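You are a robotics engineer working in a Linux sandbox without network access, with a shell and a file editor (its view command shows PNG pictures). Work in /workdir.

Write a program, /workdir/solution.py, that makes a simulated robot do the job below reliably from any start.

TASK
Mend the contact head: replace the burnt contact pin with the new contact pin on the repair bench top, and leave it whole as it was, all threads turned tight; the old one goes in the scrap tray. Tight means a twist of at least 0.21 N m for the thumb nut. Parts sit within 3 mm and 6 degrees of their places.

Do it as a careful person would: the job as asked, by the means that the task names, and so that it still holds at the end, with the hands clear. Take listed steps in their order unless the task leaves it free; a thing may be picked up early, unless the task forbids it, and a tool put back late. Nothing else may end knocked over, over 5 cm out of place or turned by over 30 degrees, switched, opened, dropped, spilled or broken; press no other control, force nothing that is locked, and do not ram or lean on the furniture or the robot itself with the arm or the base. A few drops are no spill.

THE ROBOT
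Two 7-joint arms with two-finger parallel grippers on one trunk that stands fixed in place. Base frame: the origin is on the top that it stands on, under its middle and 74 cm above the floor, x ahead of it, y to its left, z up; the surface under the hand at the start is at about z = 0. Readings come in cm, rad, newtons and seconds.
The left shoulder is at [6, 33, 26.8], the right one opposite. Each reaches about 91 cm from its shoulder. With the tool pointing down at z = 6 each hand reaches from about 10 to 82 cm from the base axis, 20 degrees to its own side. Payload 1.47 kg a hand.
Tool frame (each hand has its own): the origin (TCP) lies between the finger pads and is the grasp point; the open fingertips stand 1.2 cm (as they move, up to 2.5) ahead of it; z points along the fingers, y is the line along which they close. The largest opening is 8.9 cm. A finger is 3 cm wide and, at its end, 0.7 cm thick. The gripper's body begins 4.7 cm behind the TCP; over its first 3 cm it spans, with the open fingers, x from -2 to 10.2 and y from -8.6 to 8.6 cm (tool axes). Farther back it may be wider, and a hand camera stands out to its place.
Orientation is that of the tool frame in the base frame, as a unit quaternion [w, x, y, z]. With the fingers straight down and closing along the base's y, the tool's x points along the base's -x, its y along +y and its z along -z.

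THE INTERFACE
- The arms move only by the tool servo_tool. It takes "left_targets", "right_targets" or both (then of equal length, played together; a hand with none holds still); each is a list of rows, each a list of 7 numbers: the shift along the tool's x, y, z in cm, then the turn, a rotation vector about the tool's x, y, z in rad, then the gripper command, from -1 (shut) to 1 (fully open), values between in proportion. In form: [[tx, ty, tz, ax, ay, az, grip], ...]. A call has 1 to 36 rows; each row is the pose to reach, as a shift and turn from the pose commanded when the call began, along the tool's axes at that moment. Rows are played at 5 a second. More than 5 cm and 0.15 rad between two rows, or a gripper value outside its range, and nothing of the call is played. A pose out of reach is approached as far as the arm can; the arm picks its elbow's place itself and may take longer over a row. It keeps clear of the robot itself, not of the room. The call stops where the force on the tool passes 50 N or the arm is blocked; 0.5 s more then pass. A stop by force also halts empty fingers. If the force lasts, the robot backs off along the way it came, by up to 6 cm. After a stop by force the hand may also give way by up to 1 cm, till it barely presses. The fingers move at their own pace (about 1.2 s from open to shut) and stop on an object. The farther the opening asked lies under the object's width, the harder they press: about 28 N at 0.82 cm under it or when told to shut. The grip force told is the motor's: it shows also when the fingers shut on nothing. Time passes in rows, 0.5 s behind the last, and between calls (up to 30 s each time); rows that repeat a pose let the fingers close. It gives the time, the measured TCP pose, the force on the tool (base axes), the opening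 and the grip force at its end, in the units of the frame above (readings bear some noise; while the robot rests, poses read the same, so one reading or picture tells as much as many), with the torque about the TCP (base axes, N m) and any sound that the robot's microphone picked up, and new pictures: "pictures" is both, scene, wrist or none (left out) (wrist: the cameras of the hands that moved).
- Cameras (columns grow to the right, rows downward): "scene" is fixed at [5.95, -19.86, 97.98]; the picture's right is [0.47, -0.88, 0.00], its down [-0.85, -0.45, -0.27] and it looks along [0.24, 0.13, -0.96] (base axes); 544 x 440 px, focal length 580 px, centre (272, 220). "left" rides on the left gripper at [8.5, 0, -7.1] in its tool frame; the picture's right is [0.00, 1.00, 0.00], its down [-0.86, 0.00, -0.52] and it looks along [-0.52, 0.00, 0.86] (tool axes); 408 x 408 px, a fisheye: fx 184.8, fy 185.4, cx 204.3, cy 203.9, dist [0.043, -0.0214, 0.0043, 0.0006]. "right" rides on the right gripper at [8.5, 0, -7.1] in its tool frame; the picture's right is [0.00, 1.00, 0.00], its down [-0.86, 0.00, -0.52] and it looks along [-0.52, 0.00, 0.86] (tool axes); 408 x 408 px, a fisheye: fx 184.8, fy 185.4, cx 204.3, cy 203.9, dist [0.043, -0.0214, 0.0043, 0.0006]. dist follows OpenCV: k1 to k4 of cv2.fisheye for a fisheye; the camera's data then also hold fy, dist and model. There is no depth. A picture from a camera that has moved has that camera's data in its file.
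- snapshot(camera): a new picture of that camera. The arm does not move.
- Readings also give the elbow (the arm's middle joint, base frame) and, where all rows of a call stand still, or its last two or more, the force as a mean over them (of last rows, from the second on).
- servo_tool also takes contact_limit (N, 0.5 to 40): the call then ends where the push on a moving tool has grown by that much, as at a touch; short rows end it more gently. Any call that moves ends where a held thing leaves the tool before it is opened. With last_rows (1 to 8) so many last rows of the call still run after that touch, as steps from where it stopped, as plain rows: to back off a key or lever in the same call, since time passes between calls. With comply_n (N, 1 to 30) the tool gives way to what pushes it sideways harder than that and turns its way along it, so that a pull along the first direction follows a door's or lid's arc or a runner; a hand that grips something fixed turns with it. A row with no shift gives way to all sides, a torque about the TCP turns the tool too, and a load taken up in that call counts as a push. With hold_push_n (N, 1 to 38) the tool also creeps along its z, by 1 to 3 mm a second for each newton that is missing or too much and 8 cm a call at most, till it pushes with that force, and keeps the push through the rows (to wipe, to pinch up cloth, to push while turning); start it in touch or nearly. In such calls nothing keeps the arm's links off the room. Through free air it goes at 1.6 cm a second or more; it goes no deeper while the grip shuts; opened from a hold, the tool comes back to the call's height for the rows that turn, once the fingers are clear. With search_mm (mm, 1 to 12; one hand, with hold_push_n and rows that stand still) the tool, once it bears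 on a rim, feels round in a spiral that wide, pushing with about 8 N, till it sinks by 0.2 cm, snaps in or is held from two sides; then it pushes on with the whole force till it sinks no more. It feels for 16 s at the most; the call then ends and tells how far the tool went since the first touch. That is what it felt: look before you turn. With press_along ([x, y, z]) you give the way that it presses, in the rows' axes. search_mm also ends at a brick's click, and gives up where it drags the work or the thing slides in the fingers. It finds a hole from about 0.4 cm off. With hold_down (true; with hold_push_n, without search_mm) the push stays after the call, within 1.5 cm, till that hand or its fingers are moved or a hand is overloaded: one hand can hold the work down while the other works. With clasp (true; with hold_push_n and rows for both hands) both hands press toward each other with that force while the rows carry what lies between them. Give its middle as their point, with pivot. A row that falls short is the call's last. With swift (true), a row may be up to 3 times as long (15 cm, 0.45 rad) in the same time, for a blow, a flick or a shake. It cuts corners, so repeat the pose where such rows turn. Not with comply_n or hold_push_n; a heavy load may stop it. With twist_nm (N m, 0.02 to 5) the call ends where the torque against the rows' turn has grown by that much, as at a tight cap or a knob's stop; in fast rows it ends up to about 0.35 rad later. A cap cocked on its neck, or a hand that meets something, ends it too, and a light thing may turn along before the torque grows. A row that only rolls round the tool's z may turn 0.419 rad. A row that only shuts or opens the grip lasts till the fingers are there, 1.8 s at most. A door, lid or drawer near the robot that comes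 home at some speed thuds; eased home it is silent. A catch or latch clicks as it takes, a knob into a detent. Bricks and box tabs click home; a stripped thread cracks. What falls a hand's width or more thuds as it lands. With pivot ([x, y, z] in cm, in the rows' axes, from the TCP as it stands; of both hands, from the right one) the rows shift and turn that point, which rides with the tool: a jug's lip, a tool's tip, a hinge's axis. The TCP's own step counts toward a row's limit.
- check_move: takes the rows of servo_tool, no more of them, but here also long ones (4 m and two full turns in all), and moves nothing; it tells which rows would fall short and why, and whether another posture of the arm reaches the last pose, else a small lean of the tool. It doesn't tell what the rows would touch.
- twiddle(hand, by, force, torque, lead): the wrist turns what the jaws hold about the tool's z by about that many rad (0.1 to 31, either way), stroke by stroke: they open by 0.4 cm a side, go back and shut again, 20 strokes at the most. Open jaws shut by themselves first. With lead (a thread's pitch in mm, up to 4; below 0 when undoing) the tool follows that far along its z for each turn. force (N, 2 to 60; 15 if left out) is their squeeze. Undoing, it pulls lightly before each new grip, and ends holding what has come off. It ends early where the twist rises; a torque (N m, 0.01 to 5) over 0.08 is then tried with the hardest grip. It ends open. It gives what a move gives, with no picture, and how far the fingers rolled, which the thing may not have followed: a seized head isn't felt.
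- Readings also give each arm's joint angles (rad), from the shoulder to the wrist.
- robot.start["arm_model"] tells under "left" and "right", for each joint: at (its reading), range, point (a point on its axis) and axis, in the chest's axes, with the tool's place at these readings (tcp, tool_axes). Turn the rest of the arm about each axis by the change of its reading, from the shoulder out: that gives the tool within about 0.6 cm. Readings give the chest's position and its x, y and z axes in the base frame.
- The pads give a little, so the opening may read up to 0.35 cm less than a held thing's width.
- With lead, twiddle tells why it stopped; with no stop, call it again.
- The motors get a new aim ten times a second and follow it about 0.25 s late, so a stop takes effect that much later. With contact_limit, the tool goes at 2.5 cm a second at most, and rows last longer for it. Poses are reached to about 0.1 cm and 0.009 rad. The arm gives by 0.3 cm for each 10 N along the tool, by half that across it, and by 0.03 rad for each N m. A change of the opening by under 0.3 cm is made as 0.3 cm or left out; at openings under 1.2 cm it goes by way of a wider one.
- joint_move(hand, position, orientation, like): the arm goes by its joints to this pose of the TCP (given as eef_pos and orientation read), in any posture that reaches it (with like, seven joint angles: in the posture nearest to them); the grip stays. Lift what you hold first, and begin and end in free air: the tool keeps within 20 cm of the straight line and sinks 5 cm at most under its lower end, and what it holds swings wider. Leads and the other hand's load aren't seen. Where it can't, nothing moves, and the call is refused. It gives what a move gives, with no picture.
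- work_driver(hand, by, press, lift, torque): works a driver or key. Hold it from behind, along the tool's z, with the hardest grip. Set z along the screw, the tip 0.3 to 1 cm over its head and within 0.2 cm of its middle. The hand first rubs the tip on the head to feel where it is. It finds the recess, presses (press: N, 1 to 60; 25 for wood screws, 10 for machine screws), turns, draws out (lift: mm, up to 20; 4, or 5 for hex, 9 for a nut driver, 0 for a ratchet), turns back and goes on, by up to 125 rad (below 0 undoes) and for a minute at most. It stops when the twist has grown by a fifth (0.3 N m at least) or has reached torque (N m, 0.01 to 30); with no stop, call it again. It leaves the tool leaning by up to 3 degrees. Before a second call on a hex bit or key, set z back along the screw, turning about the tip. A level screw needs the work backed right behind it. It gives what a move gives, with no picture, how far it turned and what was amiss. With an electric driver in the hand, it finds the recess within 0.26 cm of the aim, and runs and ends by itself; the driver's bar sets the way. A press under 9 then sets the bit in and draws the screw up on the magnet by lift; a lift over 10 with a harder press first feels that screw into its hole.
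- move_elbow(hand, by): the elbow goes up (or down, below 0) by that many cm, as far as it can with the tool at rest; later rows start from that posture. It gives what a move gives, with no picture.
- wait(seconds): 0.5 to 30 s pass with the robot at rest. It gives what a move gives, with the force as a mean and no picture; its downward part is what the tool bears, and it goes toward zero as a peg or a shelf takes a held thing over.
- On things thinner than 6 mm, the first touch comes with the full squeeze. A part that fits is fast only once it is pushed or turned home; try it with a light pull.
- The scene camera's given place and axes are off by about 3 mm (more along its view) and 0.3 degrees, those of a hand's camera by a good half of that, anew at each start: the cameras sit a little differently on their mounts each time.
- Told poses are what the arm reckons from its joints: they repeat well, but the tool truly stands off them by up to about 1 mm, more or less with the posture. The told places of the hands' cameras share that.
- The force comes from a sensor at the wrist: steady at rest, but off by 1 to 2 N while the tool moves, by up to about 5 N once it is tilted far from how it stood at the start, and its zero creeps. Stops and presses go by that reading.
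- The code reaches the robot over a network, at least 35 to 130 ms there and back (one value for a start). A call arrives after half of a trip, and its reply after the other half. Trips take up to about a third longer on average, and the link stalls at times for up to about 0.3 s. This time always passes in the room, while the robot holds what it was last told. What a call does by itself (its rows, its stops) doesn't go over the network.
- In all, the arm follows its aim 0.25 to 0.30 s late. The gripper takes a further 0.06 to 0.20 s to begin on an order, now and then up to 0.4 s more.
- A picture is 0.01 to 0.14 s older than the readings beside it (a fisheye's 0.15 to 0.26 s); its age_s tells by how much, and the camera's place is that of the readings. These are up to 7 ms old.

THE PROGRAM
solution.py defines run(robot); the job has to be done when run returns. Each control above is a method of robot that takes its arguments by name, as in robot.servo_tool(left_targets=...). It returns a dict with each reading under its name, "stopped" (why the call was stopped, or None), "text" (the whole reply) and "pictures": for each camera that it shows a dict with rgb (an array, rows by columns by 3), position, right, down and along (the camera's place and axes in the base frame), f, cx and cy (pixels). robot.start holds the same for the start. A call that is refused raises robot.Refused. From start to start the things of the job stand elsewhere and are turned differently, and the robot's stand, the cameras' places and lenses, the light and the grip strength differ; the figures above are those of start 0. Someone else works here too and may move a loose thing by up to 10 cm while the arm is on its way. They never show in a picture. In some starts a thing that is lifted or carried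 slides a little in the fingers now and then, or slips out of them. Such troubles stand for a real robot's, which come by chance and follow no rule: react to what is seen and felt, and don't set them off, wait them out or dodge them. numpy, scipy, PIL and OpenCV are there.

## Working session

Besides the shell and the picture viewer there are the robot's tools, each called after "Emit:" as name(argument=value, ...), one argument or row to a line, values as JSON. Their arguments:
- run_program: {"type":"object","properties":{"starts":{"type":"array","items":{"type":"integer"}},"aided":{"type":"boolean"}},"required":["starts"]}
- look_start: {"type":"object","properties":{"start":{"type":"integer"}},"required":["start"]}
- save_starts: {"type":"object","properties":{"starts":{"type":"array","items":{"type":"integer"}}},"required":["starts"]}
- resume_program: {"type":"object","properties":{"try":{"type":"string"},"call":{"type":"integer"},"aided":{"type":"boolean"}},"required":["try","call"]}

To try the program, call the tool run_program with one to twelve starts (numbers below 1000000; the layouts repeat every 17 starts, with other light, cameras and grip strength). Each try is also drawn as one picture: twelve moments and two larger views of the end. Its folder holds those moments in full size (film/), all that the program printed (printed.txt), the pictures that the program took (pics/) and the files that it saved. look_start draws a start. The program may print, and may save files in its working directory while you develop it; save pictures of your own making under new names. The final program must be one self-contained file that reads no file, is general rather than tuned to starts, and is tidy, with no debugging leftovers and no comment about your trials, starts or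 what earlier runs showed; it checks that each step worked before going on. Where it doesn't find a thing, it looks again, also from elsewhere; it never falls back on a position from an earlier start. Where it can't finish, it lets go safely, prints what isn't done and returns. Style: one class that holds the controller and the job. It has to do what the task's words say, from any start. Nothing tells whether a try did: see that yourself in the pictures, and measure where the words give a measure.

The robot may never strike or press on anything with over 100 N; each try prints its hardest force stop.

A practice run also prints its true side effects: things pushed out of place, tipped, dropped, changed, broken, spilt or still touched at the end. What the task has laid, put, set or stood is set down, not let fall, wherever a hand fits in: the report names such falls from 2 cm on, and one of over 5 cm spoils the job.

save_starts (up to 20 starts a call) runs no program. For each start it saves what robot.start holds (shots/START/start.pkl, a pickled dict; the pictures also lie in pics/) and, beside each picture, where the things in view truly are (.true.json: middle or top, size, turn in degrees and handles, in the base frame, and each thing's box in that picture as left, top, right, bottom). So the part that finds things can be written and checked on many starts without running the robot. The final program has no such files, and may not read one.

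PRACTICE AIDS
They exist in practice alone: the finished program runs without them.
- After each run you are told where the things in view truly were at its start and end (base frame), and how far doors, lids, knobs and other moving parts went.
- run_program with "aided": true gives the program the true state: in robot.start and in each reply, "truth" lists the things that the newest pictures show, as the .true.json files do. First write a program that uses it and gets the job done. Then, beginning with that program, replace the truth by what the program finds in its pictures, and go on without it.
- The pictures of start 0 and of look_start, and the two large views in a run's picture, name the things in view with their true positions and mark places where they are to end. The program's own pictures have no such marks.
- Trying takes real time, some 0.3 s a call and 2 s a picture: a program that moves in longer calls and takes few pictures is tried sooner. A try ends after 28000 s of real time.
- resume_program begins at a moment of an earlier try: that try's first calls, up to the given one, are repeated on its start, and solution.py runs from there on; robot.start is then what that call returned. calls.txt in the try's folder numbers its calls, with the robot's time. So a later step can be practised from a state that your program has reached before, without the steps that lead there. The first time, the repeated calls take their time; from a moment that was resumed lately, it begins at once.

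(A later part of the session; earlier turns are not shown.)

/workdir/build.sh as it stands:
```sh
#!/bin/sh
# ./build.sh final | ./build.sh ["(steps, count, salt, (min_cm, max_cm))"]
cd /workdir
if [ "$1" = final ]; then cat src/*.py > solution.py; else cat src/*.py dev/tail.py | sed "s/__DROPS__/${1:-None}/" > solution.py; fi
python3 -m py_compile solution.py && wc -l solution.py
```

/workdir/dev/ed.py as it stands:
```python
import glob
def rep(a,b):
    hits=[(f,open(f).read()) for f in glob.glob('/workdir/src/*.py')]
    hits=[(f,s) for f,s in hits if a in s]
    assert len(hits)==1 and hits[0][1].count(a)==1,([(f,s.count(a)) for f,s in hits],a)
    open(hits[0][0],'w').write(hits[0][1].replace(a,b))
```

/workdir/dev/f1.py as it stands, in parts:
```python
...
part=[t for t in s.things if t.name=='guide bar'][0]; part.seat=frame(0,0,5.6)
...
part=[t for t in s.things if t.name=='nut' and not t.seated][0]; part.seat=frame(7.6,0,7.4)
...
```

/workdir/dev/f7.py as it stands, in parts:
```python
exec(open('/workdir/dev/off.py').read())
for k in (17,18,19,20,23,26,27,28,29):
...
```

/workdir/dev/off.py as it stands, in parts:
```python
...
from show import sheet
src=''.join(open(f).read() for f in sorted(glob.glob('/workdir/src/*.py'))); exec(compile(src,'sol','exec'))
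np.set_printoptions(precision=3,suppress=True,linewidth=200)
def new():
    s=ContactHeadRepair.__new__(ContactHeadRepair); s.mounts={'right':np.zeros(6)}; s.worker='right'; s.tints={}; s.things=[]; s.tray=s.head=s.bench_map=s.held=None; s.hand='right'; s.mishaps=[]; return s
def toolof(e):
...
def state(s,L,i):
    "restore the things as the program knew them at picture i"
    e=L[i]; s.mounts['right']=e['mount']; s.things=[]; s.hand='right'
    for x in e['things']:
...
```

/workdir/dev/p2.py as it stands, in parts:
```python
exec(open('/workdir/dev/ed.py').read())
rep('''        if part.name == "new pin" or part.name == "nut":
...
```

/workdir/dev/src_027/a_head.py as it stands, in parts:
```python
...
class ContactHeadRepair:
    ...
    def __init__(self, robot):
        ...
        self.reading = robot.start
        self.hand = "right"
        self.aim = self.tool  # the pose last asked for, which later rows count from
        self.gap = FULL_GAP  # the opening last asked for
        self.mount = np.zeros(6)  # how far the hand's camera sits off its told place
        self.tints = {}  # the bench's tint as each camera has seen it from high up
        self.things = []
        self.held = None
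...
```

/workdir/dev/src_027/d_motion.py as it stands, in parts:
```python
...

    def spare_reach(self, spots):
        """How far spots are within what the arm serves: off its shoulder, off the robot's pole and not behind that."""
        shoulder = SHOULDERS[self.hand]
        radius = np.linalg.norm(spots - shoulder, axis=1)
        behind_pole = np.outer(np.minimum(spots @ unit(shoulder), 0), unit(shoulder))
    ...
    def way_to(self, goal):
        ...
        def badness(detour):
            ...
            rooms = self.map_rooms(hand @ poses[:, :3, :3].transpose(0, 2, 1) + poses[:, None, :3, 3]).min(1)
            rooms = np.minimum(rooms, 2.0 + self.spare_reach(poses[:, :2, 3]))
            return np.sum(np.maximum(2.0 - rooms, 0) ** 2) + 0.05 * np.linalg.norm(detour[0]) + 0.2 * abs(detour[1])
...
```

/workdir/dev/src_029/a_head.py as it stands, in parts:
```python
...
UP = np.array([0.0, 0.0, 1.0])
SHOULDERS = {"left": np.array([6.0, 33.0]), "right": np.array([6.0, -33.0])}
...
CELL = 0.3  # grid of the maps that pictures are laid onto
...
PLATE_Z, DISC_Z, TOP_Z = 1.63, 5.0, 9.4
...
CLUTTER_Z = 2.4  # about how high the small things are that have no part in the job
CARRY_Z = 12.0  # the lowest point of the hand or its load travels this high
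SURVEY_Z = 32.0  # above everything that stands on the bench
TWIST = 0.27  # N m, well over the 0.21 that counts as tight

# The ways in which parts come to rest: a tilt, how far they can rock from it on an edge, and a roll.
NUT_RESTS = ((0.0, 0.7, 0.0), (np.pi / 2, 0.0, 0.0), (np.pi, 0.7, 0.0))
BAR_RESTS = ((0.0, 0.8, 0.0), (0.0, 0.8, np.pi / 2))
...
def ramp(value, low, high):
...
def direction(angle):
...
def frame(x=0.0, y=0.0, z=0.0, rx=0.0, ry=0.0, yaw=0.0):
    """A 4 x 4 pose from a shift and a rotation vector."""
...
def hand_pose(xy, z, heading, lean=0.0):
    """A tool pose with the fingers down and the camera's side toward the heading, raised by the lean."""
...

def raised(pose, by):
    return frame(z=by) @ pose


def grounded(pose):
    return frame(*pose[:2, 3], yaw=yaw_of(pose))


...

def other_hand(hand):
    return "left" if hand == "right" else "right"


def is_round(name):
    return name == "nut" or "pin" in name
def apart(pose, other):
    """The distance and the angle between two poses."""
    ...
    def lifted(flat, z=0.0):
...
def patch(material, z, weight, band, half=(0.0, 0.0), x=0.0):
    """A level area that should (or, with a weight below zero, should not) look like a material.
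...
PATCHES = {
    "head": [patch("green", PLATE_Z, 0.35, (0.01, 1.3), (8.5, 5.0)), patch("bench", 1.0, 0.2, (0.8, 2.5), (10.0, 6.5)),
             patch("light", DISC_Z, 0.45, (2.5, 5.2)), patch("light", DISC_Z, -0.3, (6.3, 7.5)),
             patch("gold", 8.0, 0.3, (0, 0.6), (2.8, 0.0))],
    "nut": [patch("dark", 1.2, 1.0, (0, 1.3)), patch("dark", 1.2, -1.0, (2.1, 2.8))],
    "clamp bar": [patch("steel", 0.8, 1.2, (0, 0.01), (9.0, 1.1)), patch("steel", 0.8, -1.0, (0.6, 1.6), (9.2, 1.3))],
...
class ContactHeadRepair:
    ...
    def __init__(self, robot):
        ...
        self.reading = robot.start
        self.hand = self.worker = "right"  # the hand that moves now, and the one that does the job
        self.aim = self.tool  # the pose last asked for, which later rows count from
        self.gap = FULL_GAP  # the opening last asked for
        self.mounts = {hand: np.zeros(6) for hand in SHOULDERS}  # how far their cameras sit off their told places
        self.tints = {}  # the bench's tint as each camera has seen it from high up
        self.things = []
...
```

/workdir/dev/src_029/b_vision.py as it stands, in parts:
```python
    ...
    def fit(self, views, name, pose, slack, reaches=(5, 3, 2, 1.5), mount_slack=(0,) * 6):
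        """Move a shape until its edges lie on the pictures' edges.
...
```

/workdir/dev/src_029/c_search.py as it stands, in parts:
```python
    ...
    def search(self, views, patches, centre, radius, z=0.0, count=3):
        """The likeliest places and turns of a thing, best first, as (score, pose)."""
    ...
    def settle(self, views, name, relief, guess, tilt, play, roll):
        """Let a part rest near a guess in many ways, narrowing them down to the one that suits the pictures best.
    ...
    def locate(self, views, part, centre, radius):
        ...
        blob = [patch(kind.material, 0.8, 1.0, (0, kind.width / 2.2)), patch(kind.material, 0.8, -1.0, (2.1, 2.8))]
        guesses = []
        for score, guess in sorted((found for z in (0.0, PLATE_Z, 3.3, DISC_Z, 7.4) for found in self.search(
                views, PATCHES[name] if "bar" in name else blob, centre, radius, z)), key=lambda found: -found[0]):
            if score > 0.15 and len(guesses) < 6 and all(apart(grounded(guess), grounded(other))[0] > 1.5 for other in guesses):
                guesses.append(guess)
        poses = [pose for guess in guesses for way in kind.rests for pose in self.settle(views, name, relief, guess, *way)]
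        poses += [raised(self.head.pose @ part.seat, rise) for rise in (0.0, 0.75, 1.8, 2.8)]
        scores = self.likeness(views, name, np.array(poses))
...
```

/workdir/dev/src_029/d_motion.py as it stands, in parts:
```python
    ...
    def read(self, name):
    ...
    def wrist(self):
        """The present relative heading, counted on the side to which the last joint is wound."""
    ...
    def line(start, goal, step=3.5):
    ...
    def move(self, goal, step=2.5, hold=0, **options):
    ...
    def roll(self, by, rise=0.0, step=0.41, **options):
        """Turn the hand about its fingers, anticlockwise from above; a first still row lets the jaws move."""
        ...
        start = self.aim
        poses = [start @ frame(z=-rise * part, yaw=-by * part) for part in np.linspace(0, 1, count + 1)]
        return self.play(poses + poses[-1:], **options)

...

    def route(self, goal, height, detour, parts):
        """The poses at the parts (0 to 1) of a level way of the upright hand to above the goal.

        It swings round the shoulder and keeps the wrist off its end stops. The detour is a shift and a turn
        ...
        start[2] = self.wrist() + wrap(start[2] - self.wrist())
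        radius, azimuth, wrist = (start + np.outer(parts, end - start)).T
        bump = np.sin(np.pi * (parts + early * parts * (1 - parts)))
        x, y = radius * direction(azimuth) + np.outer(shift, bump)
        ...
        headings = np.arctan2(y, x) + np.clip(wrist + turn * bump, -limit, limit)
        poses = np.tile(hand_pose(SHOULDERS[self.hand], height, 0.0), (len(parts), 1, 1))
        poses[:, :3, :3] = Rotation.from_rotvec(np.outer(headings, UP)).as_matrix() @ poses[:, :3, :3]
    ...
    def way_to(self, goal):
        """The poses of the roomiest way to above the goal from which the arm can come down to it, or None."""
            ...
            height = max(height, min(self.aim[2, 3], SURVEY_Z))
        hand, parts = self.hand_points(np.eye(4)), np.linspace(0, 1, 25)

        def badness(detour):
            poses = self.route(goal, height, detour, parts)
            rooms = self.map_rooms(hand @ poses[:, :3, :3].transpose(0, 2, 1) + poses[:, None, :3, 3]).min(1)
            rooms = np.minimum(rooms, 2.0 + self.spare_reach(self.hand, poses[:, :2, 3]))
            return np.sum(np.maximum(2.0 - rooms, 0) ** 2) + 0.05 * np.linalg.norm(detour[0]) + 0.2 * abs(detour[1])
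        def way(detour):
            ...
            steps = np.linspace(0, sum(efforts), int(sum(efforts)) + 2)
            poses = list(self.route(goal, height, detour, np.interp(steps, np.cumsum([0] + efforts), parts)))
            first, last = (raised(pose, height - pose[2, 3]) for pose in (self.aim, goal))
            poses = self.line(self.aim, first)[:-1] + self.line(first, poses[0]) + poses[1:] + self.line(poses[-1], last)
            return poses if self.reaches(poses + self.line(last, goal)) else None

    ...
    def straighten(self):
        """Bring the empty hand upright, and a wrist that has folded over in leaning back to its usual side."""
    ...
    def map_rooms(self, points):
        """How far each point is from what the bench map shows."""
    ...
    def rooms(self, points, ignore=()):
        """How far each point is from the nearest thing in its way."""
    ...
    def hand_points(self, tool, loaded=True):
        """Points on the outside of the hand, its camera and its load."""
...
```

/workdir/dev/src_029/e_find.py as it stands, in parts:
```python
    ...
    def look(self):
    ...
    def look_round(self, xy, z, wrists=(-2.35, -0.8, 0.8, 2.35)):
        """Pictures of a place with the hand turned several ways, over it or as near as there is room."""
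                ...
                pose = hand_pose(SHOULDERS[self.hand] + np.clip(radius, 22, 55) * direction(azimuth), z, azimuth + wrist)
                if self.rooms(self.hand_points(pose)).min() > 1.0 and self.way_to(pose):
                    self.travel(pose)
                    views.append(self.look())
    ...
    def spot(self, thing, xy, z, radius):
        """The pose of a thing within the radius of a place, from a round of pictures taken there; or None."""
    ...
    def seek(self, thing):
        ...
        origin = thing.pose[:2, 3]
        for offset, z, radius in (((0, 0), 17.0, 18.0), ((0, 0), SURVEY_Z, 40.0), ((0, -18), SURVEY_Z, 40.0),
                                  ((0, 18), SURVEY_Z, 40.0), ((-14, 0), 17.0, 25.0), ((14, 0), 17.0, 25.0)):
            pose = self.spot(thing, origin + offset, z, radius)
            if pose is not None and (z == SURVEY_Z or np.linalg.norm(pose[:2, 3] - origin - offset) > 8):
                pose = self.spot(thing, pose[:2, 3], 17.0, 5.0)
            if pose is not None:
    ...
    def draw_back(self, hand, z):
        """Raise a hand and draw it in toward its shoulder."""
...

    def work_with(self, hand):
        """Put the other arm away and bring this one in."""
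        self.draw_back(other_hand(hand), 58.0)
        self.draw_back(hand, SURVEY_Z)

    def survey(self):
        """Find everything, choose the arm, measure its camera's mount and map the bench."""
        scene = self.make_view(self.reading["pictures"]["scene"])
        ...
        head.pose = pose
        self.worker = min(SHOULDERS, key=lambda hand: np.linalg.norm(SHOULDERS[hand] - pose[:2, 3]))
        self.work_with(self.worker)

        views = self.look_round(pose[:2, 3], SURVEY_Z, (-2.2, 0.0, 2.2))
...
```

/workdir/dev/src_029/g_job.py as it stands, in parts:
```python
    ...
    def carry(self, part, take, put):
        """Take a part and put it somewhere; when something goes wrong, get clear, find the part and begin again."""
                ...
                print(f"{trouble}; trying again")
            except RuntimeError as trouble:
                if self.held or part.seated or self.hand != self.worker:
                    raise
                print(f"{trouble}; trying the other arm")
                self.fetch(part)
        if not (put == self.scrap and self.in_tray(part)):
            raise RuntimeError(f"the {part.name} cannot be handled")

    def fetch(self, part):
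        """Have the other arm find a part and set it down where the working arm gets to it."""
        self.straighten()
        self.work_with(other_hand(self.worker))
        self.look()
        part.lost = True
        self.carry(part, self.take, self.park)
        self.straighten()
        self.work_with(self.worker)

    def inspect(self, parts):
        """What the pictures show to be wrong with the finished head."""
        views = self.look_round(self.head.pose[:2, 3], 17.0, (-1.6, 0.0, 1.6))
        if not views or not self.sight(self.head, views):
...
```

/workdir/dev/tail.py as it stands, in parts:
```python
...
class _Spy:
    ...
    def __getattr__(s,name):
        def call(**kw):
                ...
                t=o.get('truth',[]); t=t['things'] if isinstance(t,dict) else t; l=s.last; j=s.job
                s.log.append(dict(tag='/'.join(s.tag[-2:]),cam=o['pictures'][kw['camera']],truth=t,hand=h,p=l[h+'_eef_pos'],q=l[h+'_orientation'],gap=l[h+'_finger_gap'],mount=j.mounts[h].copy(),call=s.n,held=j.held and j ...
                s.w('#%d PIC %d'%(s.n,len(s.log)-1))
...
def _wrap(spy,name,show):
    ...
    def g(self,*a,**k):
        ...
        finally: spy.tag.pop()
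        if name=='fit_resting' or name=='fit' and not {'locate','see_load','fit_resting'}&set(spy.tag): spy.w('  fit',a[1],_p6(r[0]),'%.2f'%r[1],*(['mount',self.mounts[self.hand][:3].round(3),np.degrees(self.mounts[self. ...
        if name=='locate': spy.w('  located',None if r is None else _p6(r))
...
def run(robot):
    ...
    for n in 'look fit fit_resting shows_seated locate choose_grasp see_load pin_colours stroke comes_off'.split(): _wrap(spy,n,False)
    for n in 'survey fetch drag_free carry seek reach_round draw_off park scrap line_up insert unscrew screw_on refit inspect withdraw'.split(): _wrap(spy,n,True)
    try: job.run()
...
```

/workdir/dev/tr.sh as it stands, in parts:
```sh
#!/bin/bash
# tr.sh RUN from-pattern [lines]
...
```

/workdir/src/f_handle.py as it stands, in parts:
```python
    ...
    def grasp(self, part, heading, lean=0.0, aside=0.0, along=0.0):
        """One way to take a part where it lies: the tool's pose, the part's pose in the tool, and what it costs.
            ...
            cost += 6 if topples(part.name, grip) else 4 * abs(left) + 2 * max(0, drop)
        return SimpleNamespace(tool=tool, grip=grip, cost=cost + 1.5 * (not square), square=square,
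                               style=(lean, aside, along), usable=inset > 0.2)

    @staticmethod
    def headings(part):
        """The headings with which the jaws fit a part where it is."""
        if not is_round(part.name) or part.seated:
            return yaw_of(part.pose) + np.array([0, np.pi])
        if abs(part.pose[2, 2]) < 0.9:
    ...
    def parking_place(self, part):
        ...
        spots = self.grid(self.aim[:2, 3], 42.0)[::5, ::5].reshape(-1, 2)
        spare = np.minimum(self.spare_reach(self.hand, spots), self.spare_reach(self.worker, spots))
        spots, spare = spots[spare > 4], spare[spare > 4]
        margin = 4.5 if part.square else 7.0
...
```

View /workdir/pics/a.png

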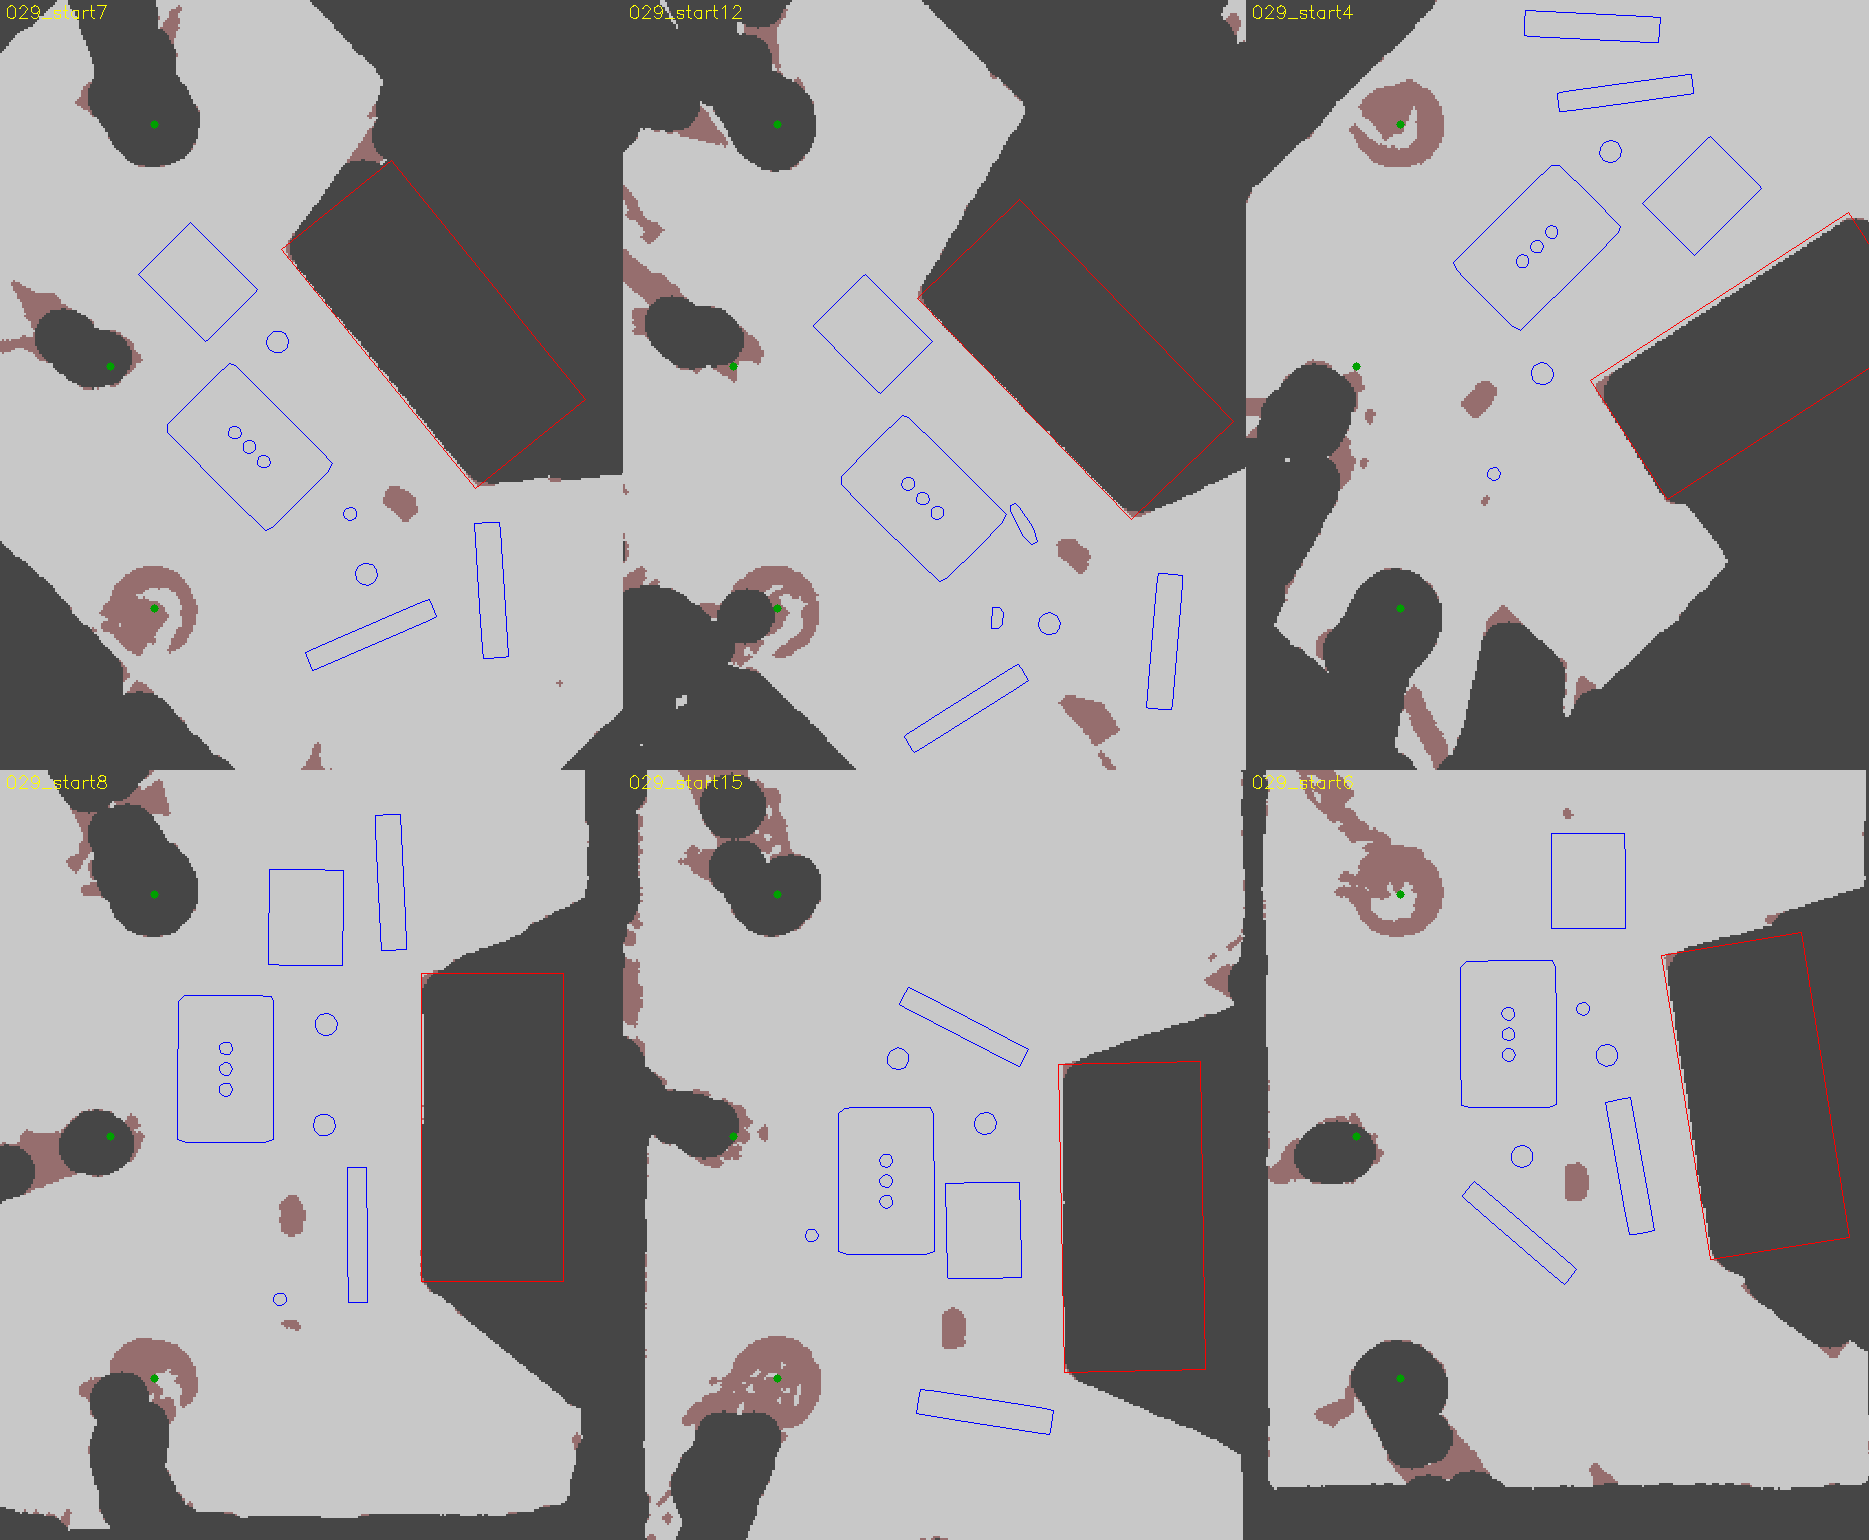

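```bash
cd /workdir && python3 - <<'EOF'
exec(open('/workdir/dev/ed.py').read())
import re
rep('''        self.hand = self.worker = "right"  # the hand that moves now, and the one that does the job
''','''        self.hand = "right"
''')
rep('''        self.mounts = {hand: np.zeros(6) for hand in SHOULDERS}  # how far their cameras sit off their told places
''','''        self.mount = np.zeros(6)  # how far the hand's camera sits off its told place
''')
for f in glob.glob('/workdir/src/*.py'):
    s=open(f).read(); open(f,'w').write(s.replace('self.mounts[self.hand]','self.mount'))
rep('''def other_hand(hand):
    return "left" if hand == "right" else "right"


''','')
rep('''    def work_with(self, hand):
        """Put the other arm away and bring this one in."""
        self.draw_back(other_hand(hand), 58.0)
        self.draw_back(hand, SURVEY_Z)

''','''    def work_with(self, hand):
        """Put the other arm away, high up and with its camera turned outward, and bring this one in."""
        self.draw_back("left" if hand == "right" else "right", 58.0)
        self.roll(1.2 * np.sign(SHOULDERS[self.hand][1]) - self.wrist())
        self.draw_back(hand, SURVEY_Z)

''')
rep('''        self.worker = min(SHOULDERS, key=lambda hand: np.linalg.norm(SHOULDERS[hand] - pose[:2, 3]))
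        self.work_with(self.worker)
''','''        self.work_with(min(SHOULDERS, key=lambda hand: np.linalg.norm(SHOULDERS[hand] - pose[:2, 3])))
''')
rep('''        spare = np.minimum(self.spare_reach(self.hand, spots), self.spare_reach(self.worker, spots))
''','''        spare = self.spare_reach(spots)
''')
rep('''    @staticmethod
    def spare_reach(hand, spots):
        """How far spots are within what an arm serves: off its shoulder, off the robot's pole and not behind that."""
        shoulder = SHOULDERS[hand]
''','''    def spare_reach(self, spots):
        """How far spots are within what the arm serves: off its shoulder, off the robot's pole and not behind that."""
        shoulder = SHOULDERS[self.hand]
''')
rep('self.spare_reach(self.hand, poses[:, :2, 3])','self.spare_reach(poses[:, :2, 3])')
rep('''            except RuntimeError as trouble:
                if self.held or part.seated or self.hand != self.worker:
                    raise
                print(f"{trouble}; trying the other arm")
                self.fetch(part)
''','')
rep('''    def fetch(self, part):
        """Have the other arm find a part and set it down where the working arm gets to it."""
        self.straighten()
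        self.work_with(other_hand(self.worker))
        self.look()
        part.lost = True
        self.carry(part, self.take, self.park)
        self.straighten()
        self.work_with(self.worker)

''','')
rep('''                if self.rooms(self.hand_points(pose)).min() > 1.0 and self.way_to(pose):
''','''                if self.rooms(self.hand_points(raised(pose, min(0.0, 17.0 - z)))).min() > 1.0 and self.way_to(pose):
''')
for f in ('/workdir/dev/tail.py','/workdir/dev/off.py'):
    s=open(f).read()
    s=s.replace("j.mounts[h]","j.mount").replace("self.mounts[self.hand]","self.mount").replace("s.mounts={'right':np.zeros(6)}; s.worker='right'","s.mount=np.zeros(6)").replace("s.mounts['right']","s.mount").replace("survey fetch drag_free","survey drag_free")
    open(f,'w').write(s)
EOF
grep -n "mounts\|worker\|other_hand" src/* dev/tail.py dev/off.py; awk 'length>120{print FILENAME":"FNR": "length}' src/* | wc -l; dev/tr.sh 029_start28 "INJECTED DROP new" 170 "PIC\|fit head\|servo 1 \|fit nut\|fit tray\|fit guide\|fit clamp" | grep -v "F \[.*J5-7 [-0-9. ]*$" | head -120
```

```text
28
 INJECTED DROP new pin
 #265 460 servo 9 [21.05, -12.79, 17.71] F [0.0, -0.1, 0.0] gap 2.19 0.0 J5-7 0.5 1.2 1.23 the held thing left the tool ('heard', 'thud')
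 !! the new pin slipped out of the fingers
 > seek new pin
 TRUE contact pin [17.1, -8.8, 6.3] 0 0 [3.2, 9.4]
 TRUE contact pin [25.5, -17.6, 4.9] 0 0 [1.8, 8.0]
 located [25.71 -17.69 1.83|yaw -99.6 tilt 1.2]
 > reach_round new pin
 grasp [0. 0. 0.] heading 135 cost 0.0 True awk 1.2
 fit new pin [25.73 -17.67 1.83|yaw -100.3 tilt 1.2] 0.70
 fit new pin [25.73 -17.68 1.84|yaw -101.2 tilt 1.2] 0.60
 TRUE contact pin [25.7, -17.5, 4.9] 0 1 [1.8, 8.0]
 grip [0.02 -0.00 5.75|yaw 0.0 tilt 1.1]
 > draw_off new pin
 #307 508 servo 28 [25.63, -17.78, 7.62] F [-0.4, -3.5, 1.4] gap 1.2 25.4 J5-7 -0.2 0.7 -1.58  TOUCH
 !! the new pin is caught
 > seek new pin
 TRUE contact pin [16.9, -8.8, 6.3] 0 0 [3.2, 9.4]
 TRUE contact pin [18.9, -10.8, 6.3] 0 0 [3.2, 9.4]
 located [25.56 -17.70 1.84|yaw -162.7 tilt 0.3]
 > reach_round new pin
 grasp [0. 0. 0.] heading -45 cost 0.0 True awk 0.9
 fit new pin [25.53 -17.67 1.84|yaw -162.8 tilt 0.3] 0.74
 fit new pin [25.54 -17.68 1.83|yaw -162.4 tilt 0.3] 0.67
 grip [0.01 -0.02 5.81|yaw -0.0 tilt 0.2]
 > draw_off new pin
 #351 558 servo 28 [25.54, -17.78, 7.82] F [-1.5, -5.1, 6.7] gap 1.2 25.4 J5-7 0.5 0.7 1.07  TOUCH
 !! the new pin is caught
 > seek new pin
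 TRUE contact pin [25.4, -17.8, 4.9] 0 0 [1.8, 8.0]
 located [25.54 -17.84 1.82|yaw -161.4 tilt 0.6]
 > reach_round new pin
 grasp [ 1.08 -0.5   0.  ] heading 135 cost 2.0 False awk 0.7
 fit new pin [25.67 -18.01 1.82|yaw -161.5 tilt 0.6] 0.55
 fit new pin [25.63 -17.94 1.82|yaw -161.8 tilt 0.6] 0.53
 > draw_off new pin
 > park new pin
 #399 634 servo 28 [29.53, -24.74, 5.77] F [4.1, -2.6, -0.7] gap 1.2 27.7 J5-7 0.3 1.0 -2.44  TOUCH
 > seek new pin
 TRUE contact pin [28.9, -23.2, 3.1] 0 0 [0.0, 6.2]
 located [29.10 -23.28 0.00|yaw 90.0 tilt 0.0]
 > reach_round new pin
 grasp [0. 0. 0.] heading -113 cost 0.0 True awk 0.2
 fit new pin [29.15 -23.26 -0.00|yaw 91.0 tilt 0.0] 0.72
 fit new pin [29.17 -23.15 -0.01|yaw 92.0 tilt 0.0] 0.85
 TRUE contact pin [29.1, -23.3, 3.1] 0 0 [0.0, 6.2]
 grip [0.11 -0.10 5.67|yaw 0.0 tilt 0.0]
 > draw_off new pin
 > refit new pin
 > insert new pin
 TRUE contact pin [16.9, -8.8, 6.3] 0 0 [3.2, 9.4]
 TRUE contact pin [18.8, -10.8, 6.3] 0 0 [3.2, 9.4]
 TRUE contact pin [20.8, -13.1, 15.1] 0 1 [12.0, 18.2]
 > line_up new pin
 grip [0.11 -0.10 5.78|yaw 0.0 tilt 0.0]
 TRUE contact pin [20.9, -13.1, 9.4] 0 0 [6.2, 12.5]
 grip [0.11 -0.10 5.78|yaw 0.0 tilt 0.0]
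 grip [0.11 -0.10 5.85|yaw 0.0 tilt 0.0]
 grip [0.11 -0.10 5.85|yaw 0.0 tilt 0.0]
 grip [0.11 -0.10 5.85|yaw 0.0 tilt 0.0]
 TRUE contact pin [20.7, -13.1, 9.4] 0 0 [6.3, 12.5]
 grip [0.11 -0.10 5.85|yaw 0.0 tilt 0.0]
 #467 708 servo 23 [20.72, -12.87, 10.66] F [0.4, 0.0, 0.1] gap 1.17 25.1 J5-7 0.7 1.0 1.23  TOUCH
 #468 710 servo 14 [20.73, -12.87, 10.66] F [-0.1, -0.2, -0.2] gap 1.17 24.7 J5-7 0.7 1.0 1.24  TOUCH
 > line_up new pin
 TRUE contact pin [16.9, -8.8, 6.3] 0 0 [3.2, 9.4]
 TRUE contact pin [18.8, -10.8, 6.3] 0 0 [3.2, 9.4]
 TRUE contact pin [20.8, -13.1, 9.6] 0 1 [6.5, 12.7]
 grip [0.11 -0.10 5.88|yaw 0.0 tilt 0.0]
 grip [0.11 -0.10 5.91|yaw 0.0 tilt 0.0]
 #475 718 servo 23 [20.71, -12.88, 10.64] F [0.3, 0.5, -0.2] gap 1.17 24.7 J5-7 0.7 1.0 1.24  TOUCH
 #476 719 servo 14 [20.71, -12.89, 10.64] F [0.0, 0.0, 0.6] gap 1.17 24.2 J5-7 0.7 1.0 1.24  TOUCH
 > line_up new pin
 grip [0.11 -0.10 5.91|yaw 0.0 tilt 0.0]
 grip [0.11 -0.09 7.01|yaw 0.0 tilt 0.0]
 TRUE contact pin [20.9, -13.1, 10.5] 0 0 [7.4, 13.6]
 grip [0.11 -0.09 7.01|yaw 0.0 tilt 0.0]
 grip [0.11 -0.09 7.01|yaw 0.0 tilt 0.0]
 grip [0.11 -0.09 7.01|yaw 0.0 tilt 0.0]
 #492 736 servo 23 [20.81, -12.93, 10.65] F [0.1, -0.2, 0.2] gap 1.17 24.4 J5-7 0.7 1.0 1.24  TOUCH
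 TRUE contact pin [18.7, -10.8, 6.3] 0 3 [3.2, 9.5]
 TRUE contact pin [19.9, -12.0, 7.5] 0 25 [4.2, 10.7]
 TRUE contact pin [16.9, -8.8, 6.3] 0 0 [3.2, 9.4]
 fit new pin [20.94 -13.03 3.19|yaw 133.4 tilt 0.0] 0.17
 seated new pin False like 0.18
 > seek new pin
 located [18.76 -9.91 11.19|yaw 119.7 tilt 144.1]
 !! the new pin did not stay in its place
 > reach_round new pin
 grasp [ 0.   -0.75  0.  ] heading -60 cost 7.5 False awk 0.7
 fit new pin [18.69 -10.53 11.19|yaw 129.1 tilt 144.1] 0.37
 > seek new pin
 located None
 located [20.33 -12.25 4.65|yaw 129.5 tilt 5.4]
```

```bash
cd /workdir && awk 'length>120{print FILENAME":"FNR": "$0}' src/*
```

```text
src/a_head.py:161:         colour=colour, shows=shows, middle=np.array([*at, (z0 + z1) / 2]), points=points, faces_a=faces_a, faces_b=faces_b,
src/a_head.py:215:     "new pin": [patch("gold", 2.0, 0.35, (0, 0.7)), patch("gold", 3.8, 0.35, (0, 0.45)), patch("gold", 5.6, 0.3, (0, 0.4)),
src/b_vision.py:88:             "steel": ramp(red, 0.025, 0.055) * ramp(red, 0.25, 0.15) * ramp(blue, -0.1, -0.05) * ramp(light, -0.75, -0.5),
src/b_vision.py:91:             "gold": ramp(red - blue, 0.3, 0.65) * ramp(blue, -0.15, -0.35) * ramp(red, 0.03, 0.13) * ramp(red, 0.75, 0.55),
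src/b_vision.py:154:         shift = offsets[best] + 0.25 * np.clip(0.5 * (after - before) / np.maximum(2 * top - before - after, 1e-6), -1, 1)
src/c_search.py:66:         """Fit a thing that is at rest near a guess; a bar also one hole along each way, as it fits nearly as well there."""
src/c_search.py:87:         heights = cv2.resize(np.float32(CLUTTER_Z) * clutter, None, fx=CELL * 10, fy=CELL * 10, interpolation=cv2.INTER_NEAREST)
src/c_search.py:94:         """For each of a stack of poses: how much the pictures look like the part inside its outline and not round it."""
src/c_search.py:106:                 spots = np.einsum("nij,nj->ni", poses[which, :3, :3], points[edge] + step[edge] * across) + poses[which, :3, 3]
src/c_search.py:124:             yawed, rolled = (Rotation.from_euler(axis, trials[:, k:k + 1]).as_matrix()[:, None] for axis, k in (("z", 2), ("x", 3)))
src/c_search.py:150:             if score > 0.15 and len(guesses) < 6 and all(apart(grounded(guess), grounded(other))[0] > 1.5 for other in guesses):
src/c_search.py:152:         poses = [pose for guess in guesses for way in kind.rests for pose in self.settle(views, name, relief, guess, *way)]
src/d_motion.py:81:         return [frame(*shift * part) @ start @ frame(0, 0, 0, *turn * part) for part in np.linspace(0, 1, count + 1)[1:]]
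src/d_motion.py:130:         if not self.bench_map or self.map_rooms(self.hand_points(raised(self.aim, height - self.aim[2, 3]))).min() < 1.0:
src/d_motion.py:146:             poses = self.line(self.aim, first)[:-1] + self.line(first, poses[0]) + poses[1:] + self.line(poses[-1], last)
src/d_motion.py:201:             return CELL * (cv2.distanceTransform(1 - blocked, cv2.DIST_L2, 5) - cv2.distanceTransform(blocked, cv2.DIST_L2, 5))
src/e_find.py:16:                 pose = hand_pose(SHOULDERS[self.hand] + np.clip(radius, 22, 55) * direction(azimuth), z, azimuth + wrist)
src/e_find.py:160:                 pose, support = self.fit(views, "head", grounded(self.head.pose), (1, 1, 0, 0, 0, 0.1), (5, 3, 2, 1.5, 1.5),
src/f_handle.py:17:         aligned = frame(*point, yaw=heading) @ frame(ry=-tilt) @ frame(yaw=np.pi * reversed_bar) @ frame(-spot[0], 0, -level)
src/f_handle.py:32:         square = (axis[2] if is_round(part.name) else abs(axis[2])) > 0.998 and not lean and not aside and abs(along) < 2.2
src/f_handle.py:80:         if not (self.move(raised(grasp.tool, 0.6), step=0.5, contact_limit=4) and self.move(grasp.tool, step=0.2, contact_limit=4)):
src/f_handle.py:257:         """Hold the part with its foot at z over its seat, going by pictures that show both; aside is in the hand's axes."""
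src/f_handle.py:283:         """Lower the held part, in one of the turns(), from the height mouth into its seat at depth, or up to margin more."""
src/f_handle.py:287:                                        cost=0 if is_round(part.name) else 5 * index) for index, yaw in enumerate(turns())]
src/f_handle.py:292:         for aside in ((0, 0), (0, 0), (0.12, 0), (-0.12, 0), (0, 0.08), (0, -0.08), (0.24, 0), (-0.24, 0), (0.36, 0), (-0.36, 0)):
src/g_job.py:11:             if self.rooms(self.hand_points(hand_pose(pose[:2, 3], 10.0, azimuth + wrist), loaded=False), assembly).min() > 0.5:
src/g_job.py:25:         """Grip the nut and turn it, following its thread, till the wrist is at the angle; True if a twist stopped that."""
src/g_job.py:70:         """Run a held nut down its thread, then turn it with the hardest grip till it takes the twist and the pads slide."""
```

```bash
cd /workdir && grep -n "\.middle" src/* dev/tail.py; python3 - <<'EOF'
exec(open('/workdir/dev/ed.py').read())
rep('''    return SimpleNamespace(
        colour=colour, shows=shows, middle=np.array([*at, (z0 + z1) / 2]), points=points, faces_a=faces_a, faces_b=faces_b,
        normals=np.vstack([lifted(sides), UP, -UP]), offsets=np.r_[reach + sides @ at, z1, -z0])
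''','''    return SimpleNamespace(colour=colour, shows=shows, points=points, faces_a=faces_a, faces_b=faces_b,
                           normals=np.vstack([lifted(sides), UP, -UP]), offsets=np.r_[reach + sides @ at, z1, -z0])
''')
rep('''    "new pin": [patch("gold", 2.0, 0.35, (0, 0.7)), patch("gold", 3.8, 0.35, (0, 0.45)), patch("gold", 5.6, 0.3, (0, 0.4)),
                patch("gold", 8.5, -0.3, (0, 0.4)), patch("light", 3.0, -0.7, (1.3, 2.5))],
''','''    "new pin": [patch("gold", 2.0, 0.35, (0, 0.7)), patch("gold", 3.8, 0.35, (0, 0.45)),
                patch("gold", 5.6, 0.3, (0, 0.4)), patch("gold", 8.5, -0.3, (0, 0.4)),
                patch("light", 3.0, -0.7, (1.3, 2.5))],
''')
rep('''            "steel": ramp(red, 0.025, 0.055) * ramp(red, 0.25, 0.15) * ramp(blue, -0.1, -0.05) * ramp(light, -0.75, -0.5),
''','''            "steel": (ramp(red, 0.025, 0.055) * ramp(red, 0.25, 0.15)
                      * ramp(blue, -0.1, -0.05) * ramp(light, -0.75, -0.5)),
''')
rep('''            "gold": ramp(red - blue, 0.3, 0.65) * ramp(blue, -0.15, -0.35) * ramp(red, 0.03, 0.13) * ramp(red, 0.75, 0.55),
''','''            "gold": (ramp(red - blue, 0.3, 0.65) * ramp(blue, -0.15, -0.35)
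                     * ramp(red, 0.03, 0.13) * ramp(red, 0.75, 0.55)),
''')
rep('''        shift = offsets[best] + 0.25 * np.clip(0.5 * (after - before) / np.maximum(2 * top - before - after, 1e-6), -1, 1)
''','''        vertex = 0.5 * (after - before) / np.maximum(2 * top - before - after, 1e-6)
        shift = offsets[best] + 0.25 * np.clip(vertex, -1, 1)
''')
rep('''"""Fit a thing that is at rest near a guess; a bar also one hole along each way, as it fits nearly as well there."""''',
'''"""Fit a thing at rest near a guess; a bar also one hole along each way, as it fits nearly as well there."""''')
rep('''        heights = cv2.resize(np.float32(CLUTTER_Z) * clutter, None, fx=CELL * 10, fy=CELL * 10, interpolation=cv2.INTER_NEAREST)
''','''        heights = np.float32(CLUTTER_Z) * clutter.repeat(round(CELL * 10), 0).repeat(round(CELL * 10), 1)
''')
rep('''"""For each of a stack of poses: how much the pictures look like the part inside its outline and not round it."""''',
'''"""For each of the poses: how much the pictures look like the part inside its outline and not round it."""''')
rep('''                spots = np.einsum("nij,nj->ni", poses[which, :3, :3], points[edge] + step[edge] * across) + poses[which, :3, 3]
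''','''                spots = points[edge] + step[edge] * across
                spots = np.einsum("nij,nj->ni", poses[which, :3, :3], spots) + poses[which, :3, 3]
''')
rep('''            yawed, rolled = (Rotation.from_euler(axis, trials[:, k:k + 1]).as_matrix()[:, None] for axis, k in (("z", 2), ("x", 3)))
''','''            yawed = Rotation.from_euler("z", trials[:, 2:3]).as_matrix()[:, None]
            rolled = Rotation.from_euler("x", trials[:, 3:4]).as_matrix()[:, None]
''')
rep('''        guesses = []
        for score, guess in sorted((found for z in (0.0, PLATE_Z, 3.3, DISC_Z, 7.4) for found in self.search(
                views, PATCHES[name] if "bar" in name else blob, centre, radius, z)), key=lambda found: -found[0]):
            if score > 0.15 and len(guesses) < 6 and all(apart(grounded(guess), grounded(other))[0] > 1.5 for other in guesses):
                guesses.append(guess)
        poses = [pose for guess in guesses for way in kind.rests for pose in self.settle(views, name, relief, guess, *way)]
''','''        hits = [hit for z in (0.0, PLATE_Z, 3.3, DISC_Z, 7.4)
                for hit in self.search(views, PATCHES[name] if "bar" in name else blob, centre, radius, z)]
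        guesses = []
        for score, guess in sorted(hits, key=lambda hit: -hit[0]):
            if score > 0.15 and all(np.linalg.norm((guess - other)[:2, 3]) > 1.5 for other in guesses):
                guesses.append(guess)
        poses = [pose for guess, rest in product(guesses[:6], kind.rests)
                 for pose in self.settle(views, name, relief, guess, *rest)]
''')
rep('''        return [frame(*shift * part) @ start @ frame(0, 0, 0, *turn * part) for part in np.linspace(0, 1, count + 1)[1:]]
''','''        shares = np.linspace(0, 1, count + 1)[1:]
        return [frame(*shift * share) @ start @ frame(0, 0, 0, *turn * share) for share in shares]
''')
rep('''        poses = [start @ frame(z=-rise * part, yaw=-by * part) for part in np.linspace(0, 1, count + 1)]
''','''        poses = [start @ frame(z=-rise * share, yaw=-by * share) for share in np.linspace(0, 1, count + 1)]
''')
rep('''def raised(pose, by):
    return frame(z=by) @ pose
''','''def raised(pose, by):
    return frame(z=by) @ pose


def at_height(pose, z):
    return raised(pose, z - pose[2, 3])
''')
rep('''        if not self.bench_map or self.map_rooms(self.hand_points(raised(self.aim, height - self.aim[2, 3]))).min() < 1.0:
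''','''        if not self.bench_map or self.map_rooms(self.hand_points(at_height(self.aim, height))).min() < 1.0:
''')
rep('''            first, last = (raised(pose, height - pose[2, 3]) for pose in (self.aim, goal))
            poses = self.line(self.aim, first)[:-1] + self.line(first, poses[0]) + poses[1:] + self.line(poses[-1], last)
''','''            first, last = at_height(self.aim, height), at_height(goal, height)
            poses = self.line(self.aim, first)[:-1] + self.line(first, poses[0]) + poses[1:]
            poses += self.line(poses[-1], last)
''')
rep('''            return CELL * (cv2.distanceTransform(1 - blocked, cv2.DIST_L2, 5) - cv2.distanceTransform(blocked, cv2.DIST_L2, 5))
''','''            outside, inside = (cv2.distanceTransform(cells, cv2.DIST_L2, 5) for cells in (1 - blocked, blocked))
            return CELL * (outside - inside)
''')
rep('''                pose = hand_pose(SHOULDERS[self.hand] + np.clip(radius, 22, 55) * direction(azimuth), z, azimuth + wrist)
                if self.rooms(self.hand_points(raised(pose, min(0.0, 17.0 - z)))).min() > 1.0 and self.way_to(pose):
''','''                spot = SHOULDERS[self.hand] + np.clip(radius, 22, 55) * direction(azimuth)
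                pose = hand_pose(spot, z, azimuth + wrist)
                if self.rooms(self.hand_points(at_height(pose, min(z, LOOK_Z)))).min() > 1.0 and self.way_to(pose):
''')
rep('''SURVEY_Z = 32.0  # above everything that stands on the bench
''','''LOOK_Z = 17.0  # for close looks
SURVEY_Z = 32.0  # above everything that stands on the bench
''')
rep('''        for offset, z, radius in (((0, 0), 17.0, 18.0), ((0, 0), SURVEY_Z, 40.0), ((0, -18), SURVEY_Z, 40.0),
                                  ((0, 18), SURVEY_Z, 40.0), ((-14, 0), 17.0, 25.0), ((14, 0), 17.0, 25.0)):
''','''        for offset, z, radius in (((0, 0), LOOK_Z, 18.0), ((0, 0), SURVEY_Z, 40.0), ((0, -18), SURVEY_Z, 40.0),
                                  ((0, 18), SURVEY_Z, 40.0), ((-14, 0), LOOK_Z, 25.0), ((14, 0), LOOK_Z, 25.0)):
''')
rep('self.spot(thing, pose[:2, 3], 17.0, 5.0)','self.spot(thing, pose[:2, 3], LOOK_Z, 5.0)')
rep('self.look_round(self.head.pose[:2, 3], 17.0, (-1.6, 0.0, 1.6))','self.look_round(self.head.pose[:2, 3], LOOK_Z, (-1.6, 0.0, 1.6))')
rep('''                pose, support = self.fit(views, "head", grounded(self.head.pose), (1, 1, 0, 0, 0, 0.1), (5, 3, 2, 1.5, 1.5),
                                         (0.2, 0.2, 0.2, 0.003, 0.003, 0.003))
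''','''                pose, support = self.fit(views, "head", grounded(self.head.pose), (1, 1, 0, 0, 0, 0.1),
                                         (5, 3, 2, 1.5, 1.5), mount_slack=(0.2, 0.2, 0.2, 0.003, 0.003, 0.003))
''')
rep('''        aligned = frame(*point, yaw=heading) @ frame(ry=-tilt) @ frame(yaw=np.pi * reversed_bar) @ frame(-spot[0], 0, -level)
''','''        aligned = (frame(*point, yaw=heading) @ frame(ry=-tilt) @ frame(yaw=np.pi * reversed_bar)
                   @ frame(-spot[0], 0, -level))
''')
rep('''        square = (axis[2] if is_round(part.name) else abs(axis[2])) > 0.998 and not lean and not aside and abs(along) < 2.2
''','''        upright = (axis[2] if is_round(part.name) else abs(axis[2])) > 0.998
        square = upright and not lean and not aside and abs(along) < 2.2
''')
rep('''        if not (self.move(raised(grasp.tool, 0.6), step=0.5, contact_limit=4) and self.move(grasp.tool, step=0.2, contact_limit=4)):
''','''        if not (self.move(raised(grasp.tool, 0.6), step=0.5, contact_limit=4)
                and self.move(grasp.tool, step=0.2, contact_limit=4)):
''')
rep('''"""Hold the part with its foot at z over its seat, going by pictures that show both; aside is in the hand's axes."""''',
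'''"""Hold the part's foot at z over its seat, going by pictures that show both; aside is in the hand's axes."""''')
rep('''"""Lower the held part, in one of the turns(), from the height mouth into its seat at depth, or up to margin more."""''',
'''"""Lower the held part, in one of the turns(), from the height mouth into its seat, and let go.

        It counts as seated with its foot at the height depth, or up to the margin above that.
        """''')
rep('''                                       cost=0 if is_round(part.name) else 5 * index) for index, yaw in enumerate(turns())]
''','''                                       cost=0 if is_round(part.name) else 5 * index)
                       for index, yaw in enumerate(turns())]
''')
rep('''        for aside in ((0, 0), (0, 0), (0.12, 0), (-0.12, 0), (0, 0.08), (0, -0.08), (0.24, 0), (-0.24, 0), (0.36, 0), (-0.36, 0)):
''','''        for aside in PROBES:
''')
rep('''
# The ways in which parts come to rest''','''# Where a part is tried, off the place where its seat is seen, till it goes in.
PROBES = ((0, 0), (0, 0), (0.12, 0), (-0.12, 0), (0, 0.08), (0, -0.08), (0.24, 0), (-0.24, 0), (0.36, 0), (-0.36, 0))

# The ways in which parts come to rest''')
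rep('''            if self.rooms(self.hand_points(hand_pose(pose[:2, 3], 10.0, azimuth + wrist), loaded=False), assembly).min() > 0.5:
''','''            points = self.hand_points(hand_pose(pose[:2, 3], 10.0, azimuth + wrist), loaded=False)
            if self.rooms(points, assembly).min() > 0.5:
''')
rep('''"""Grip the nut and turn it, following its thread, till the wrist is at the angle; True if a twist stopped that."""''',
'''"""Grip the nut and turn it along its thread till the wrist is at the angle; True if a twist stopped that."""''')
rep('''"""Run a held nut down its thread, then turn it with the hardest grip till it takes the twist and the pads slide."""''',
'''"""Run a held nut down, then turn it with the hardest grip till it takes the twist and the pads slide."""''')
rep('''    def route(self, goal, height, detour, parts):
        """The poses at the parts (0 to 1) of a level way of the upright hand to above the goal.
''','''    def route(self, goal, height, detour, shares):
        """The poses at the shares (0 to 1) of a level way of the upright hand to above the goal.
''')
rep('np.outer(parts, end - start)','np.outer(shares, end - start)')
rep('np.sin(np.pi * (parts + early * parts * (1 - parts)))','np.sin(np.pi * (shares + early * shares * (1 - shares)))')
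rep('(len(parts), 1, 1)','(len(shares), 1, 1)')
rep('hand, parts = self.hand_points(np.eye(4)), np.linspace(0, 1, 25)','hand, shares = self.hand_points(np.eye(4)), np.linspace(0, 1, 25)')
rep('''            poses = self.route(goal, height, detour, parts)
            rooms''','''            poses = self.route(goal, height, detour, shares)
            rooms''')
rep('''            poses = self.route(goal, height, detour, parts)
            efforts''','''            poses = self.route(goal, height, detour, shares)
            efforts''')
rep('np.cumsum([0] + efforts), parts)','np.cumsum([0] + efforts), shares)')
EOF
awk 'length>120{print FILENAME":"FNR": "$0}' src/*; ./build.sh final; cat dev/f1.py | head -30
```

```text
1571 solution.py
exec(open('/workdir/dev/off.py').read())
s,L=load('019_start13'); chatty(s)
remap(s,L); state(s,L,38)
part=[t for t in s.things if t.name=='guide bar'][0]; part.seat=frame(0,0,5.6)
views=[V(s,e) for e in L[37:40]]
t=time.time(); P=s.locate(views,part,np.array(L[37]['p'][:2]),18); print(time.time()-t,P6(P))
ims=[draw(s,v,[('guide bar',true(L[37],'guide'))],k=2.4) for v in views]
s,L=load('015_start0'); chatty(s); remap(s,L); state(s,L,58)
part=[t for t in s.things if t.name=='nut' and not t.seated][0]; part.seat=frame(7.6,0,7.4)
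views=[V(s,e) for e in L[58:61]]
t=time.time(); P=s.locate(views,part,np.array(L[58]['p'][:2]),18); print(time.time()-t,P6(P),[x for x in L[58]['truth'] if 'nut' in x['name']])
ims+=[draw(s,v,[('nut',P)],k=6,size=80) for v in views]
sheet(ims,3)
```

```bash
cd /workdir && cp -r src dev/src_030 && python3 dev/f1.py 2>&1 | tail -4 | cut -c1-200; md5sum solution.py
```

```text
    [  45.4  -25.     3.8  180.     5.7 -173.4] -> [  45.29  -25.05    4.18  167.57    9.55 -173.44] loose sup 0.22 like 0.45 0.33
    [ 45.1 -24.6   3.9  47.3  90.    0. ] -> [  45.22  -24.55    3.78 -179.1    85.24  133.96] loose sup 0.18 like 0.41 0.36
    [ 45.1 -24.6   3.9  47.9  90.    0. ] -> [  45.22  -24.58    3.76 -178.57   85.43  136.47] loose sup 0.18 like 0.41 0.34
4.236318349838257 [ 34.976 -34.33    1.472 180.     -0.    125.585] [{'name': 'thumb nut', 'centre': [13.3, -6.4, 0.8], 'size': [3.0, 3.0, 1.5], 'yaw': -83.0, 'tilt': 0, 'foot_top_z': [0.0, 1.5]}, {'n
04dbe070ae9439f0c4651bca2be145a2  solution.py
```

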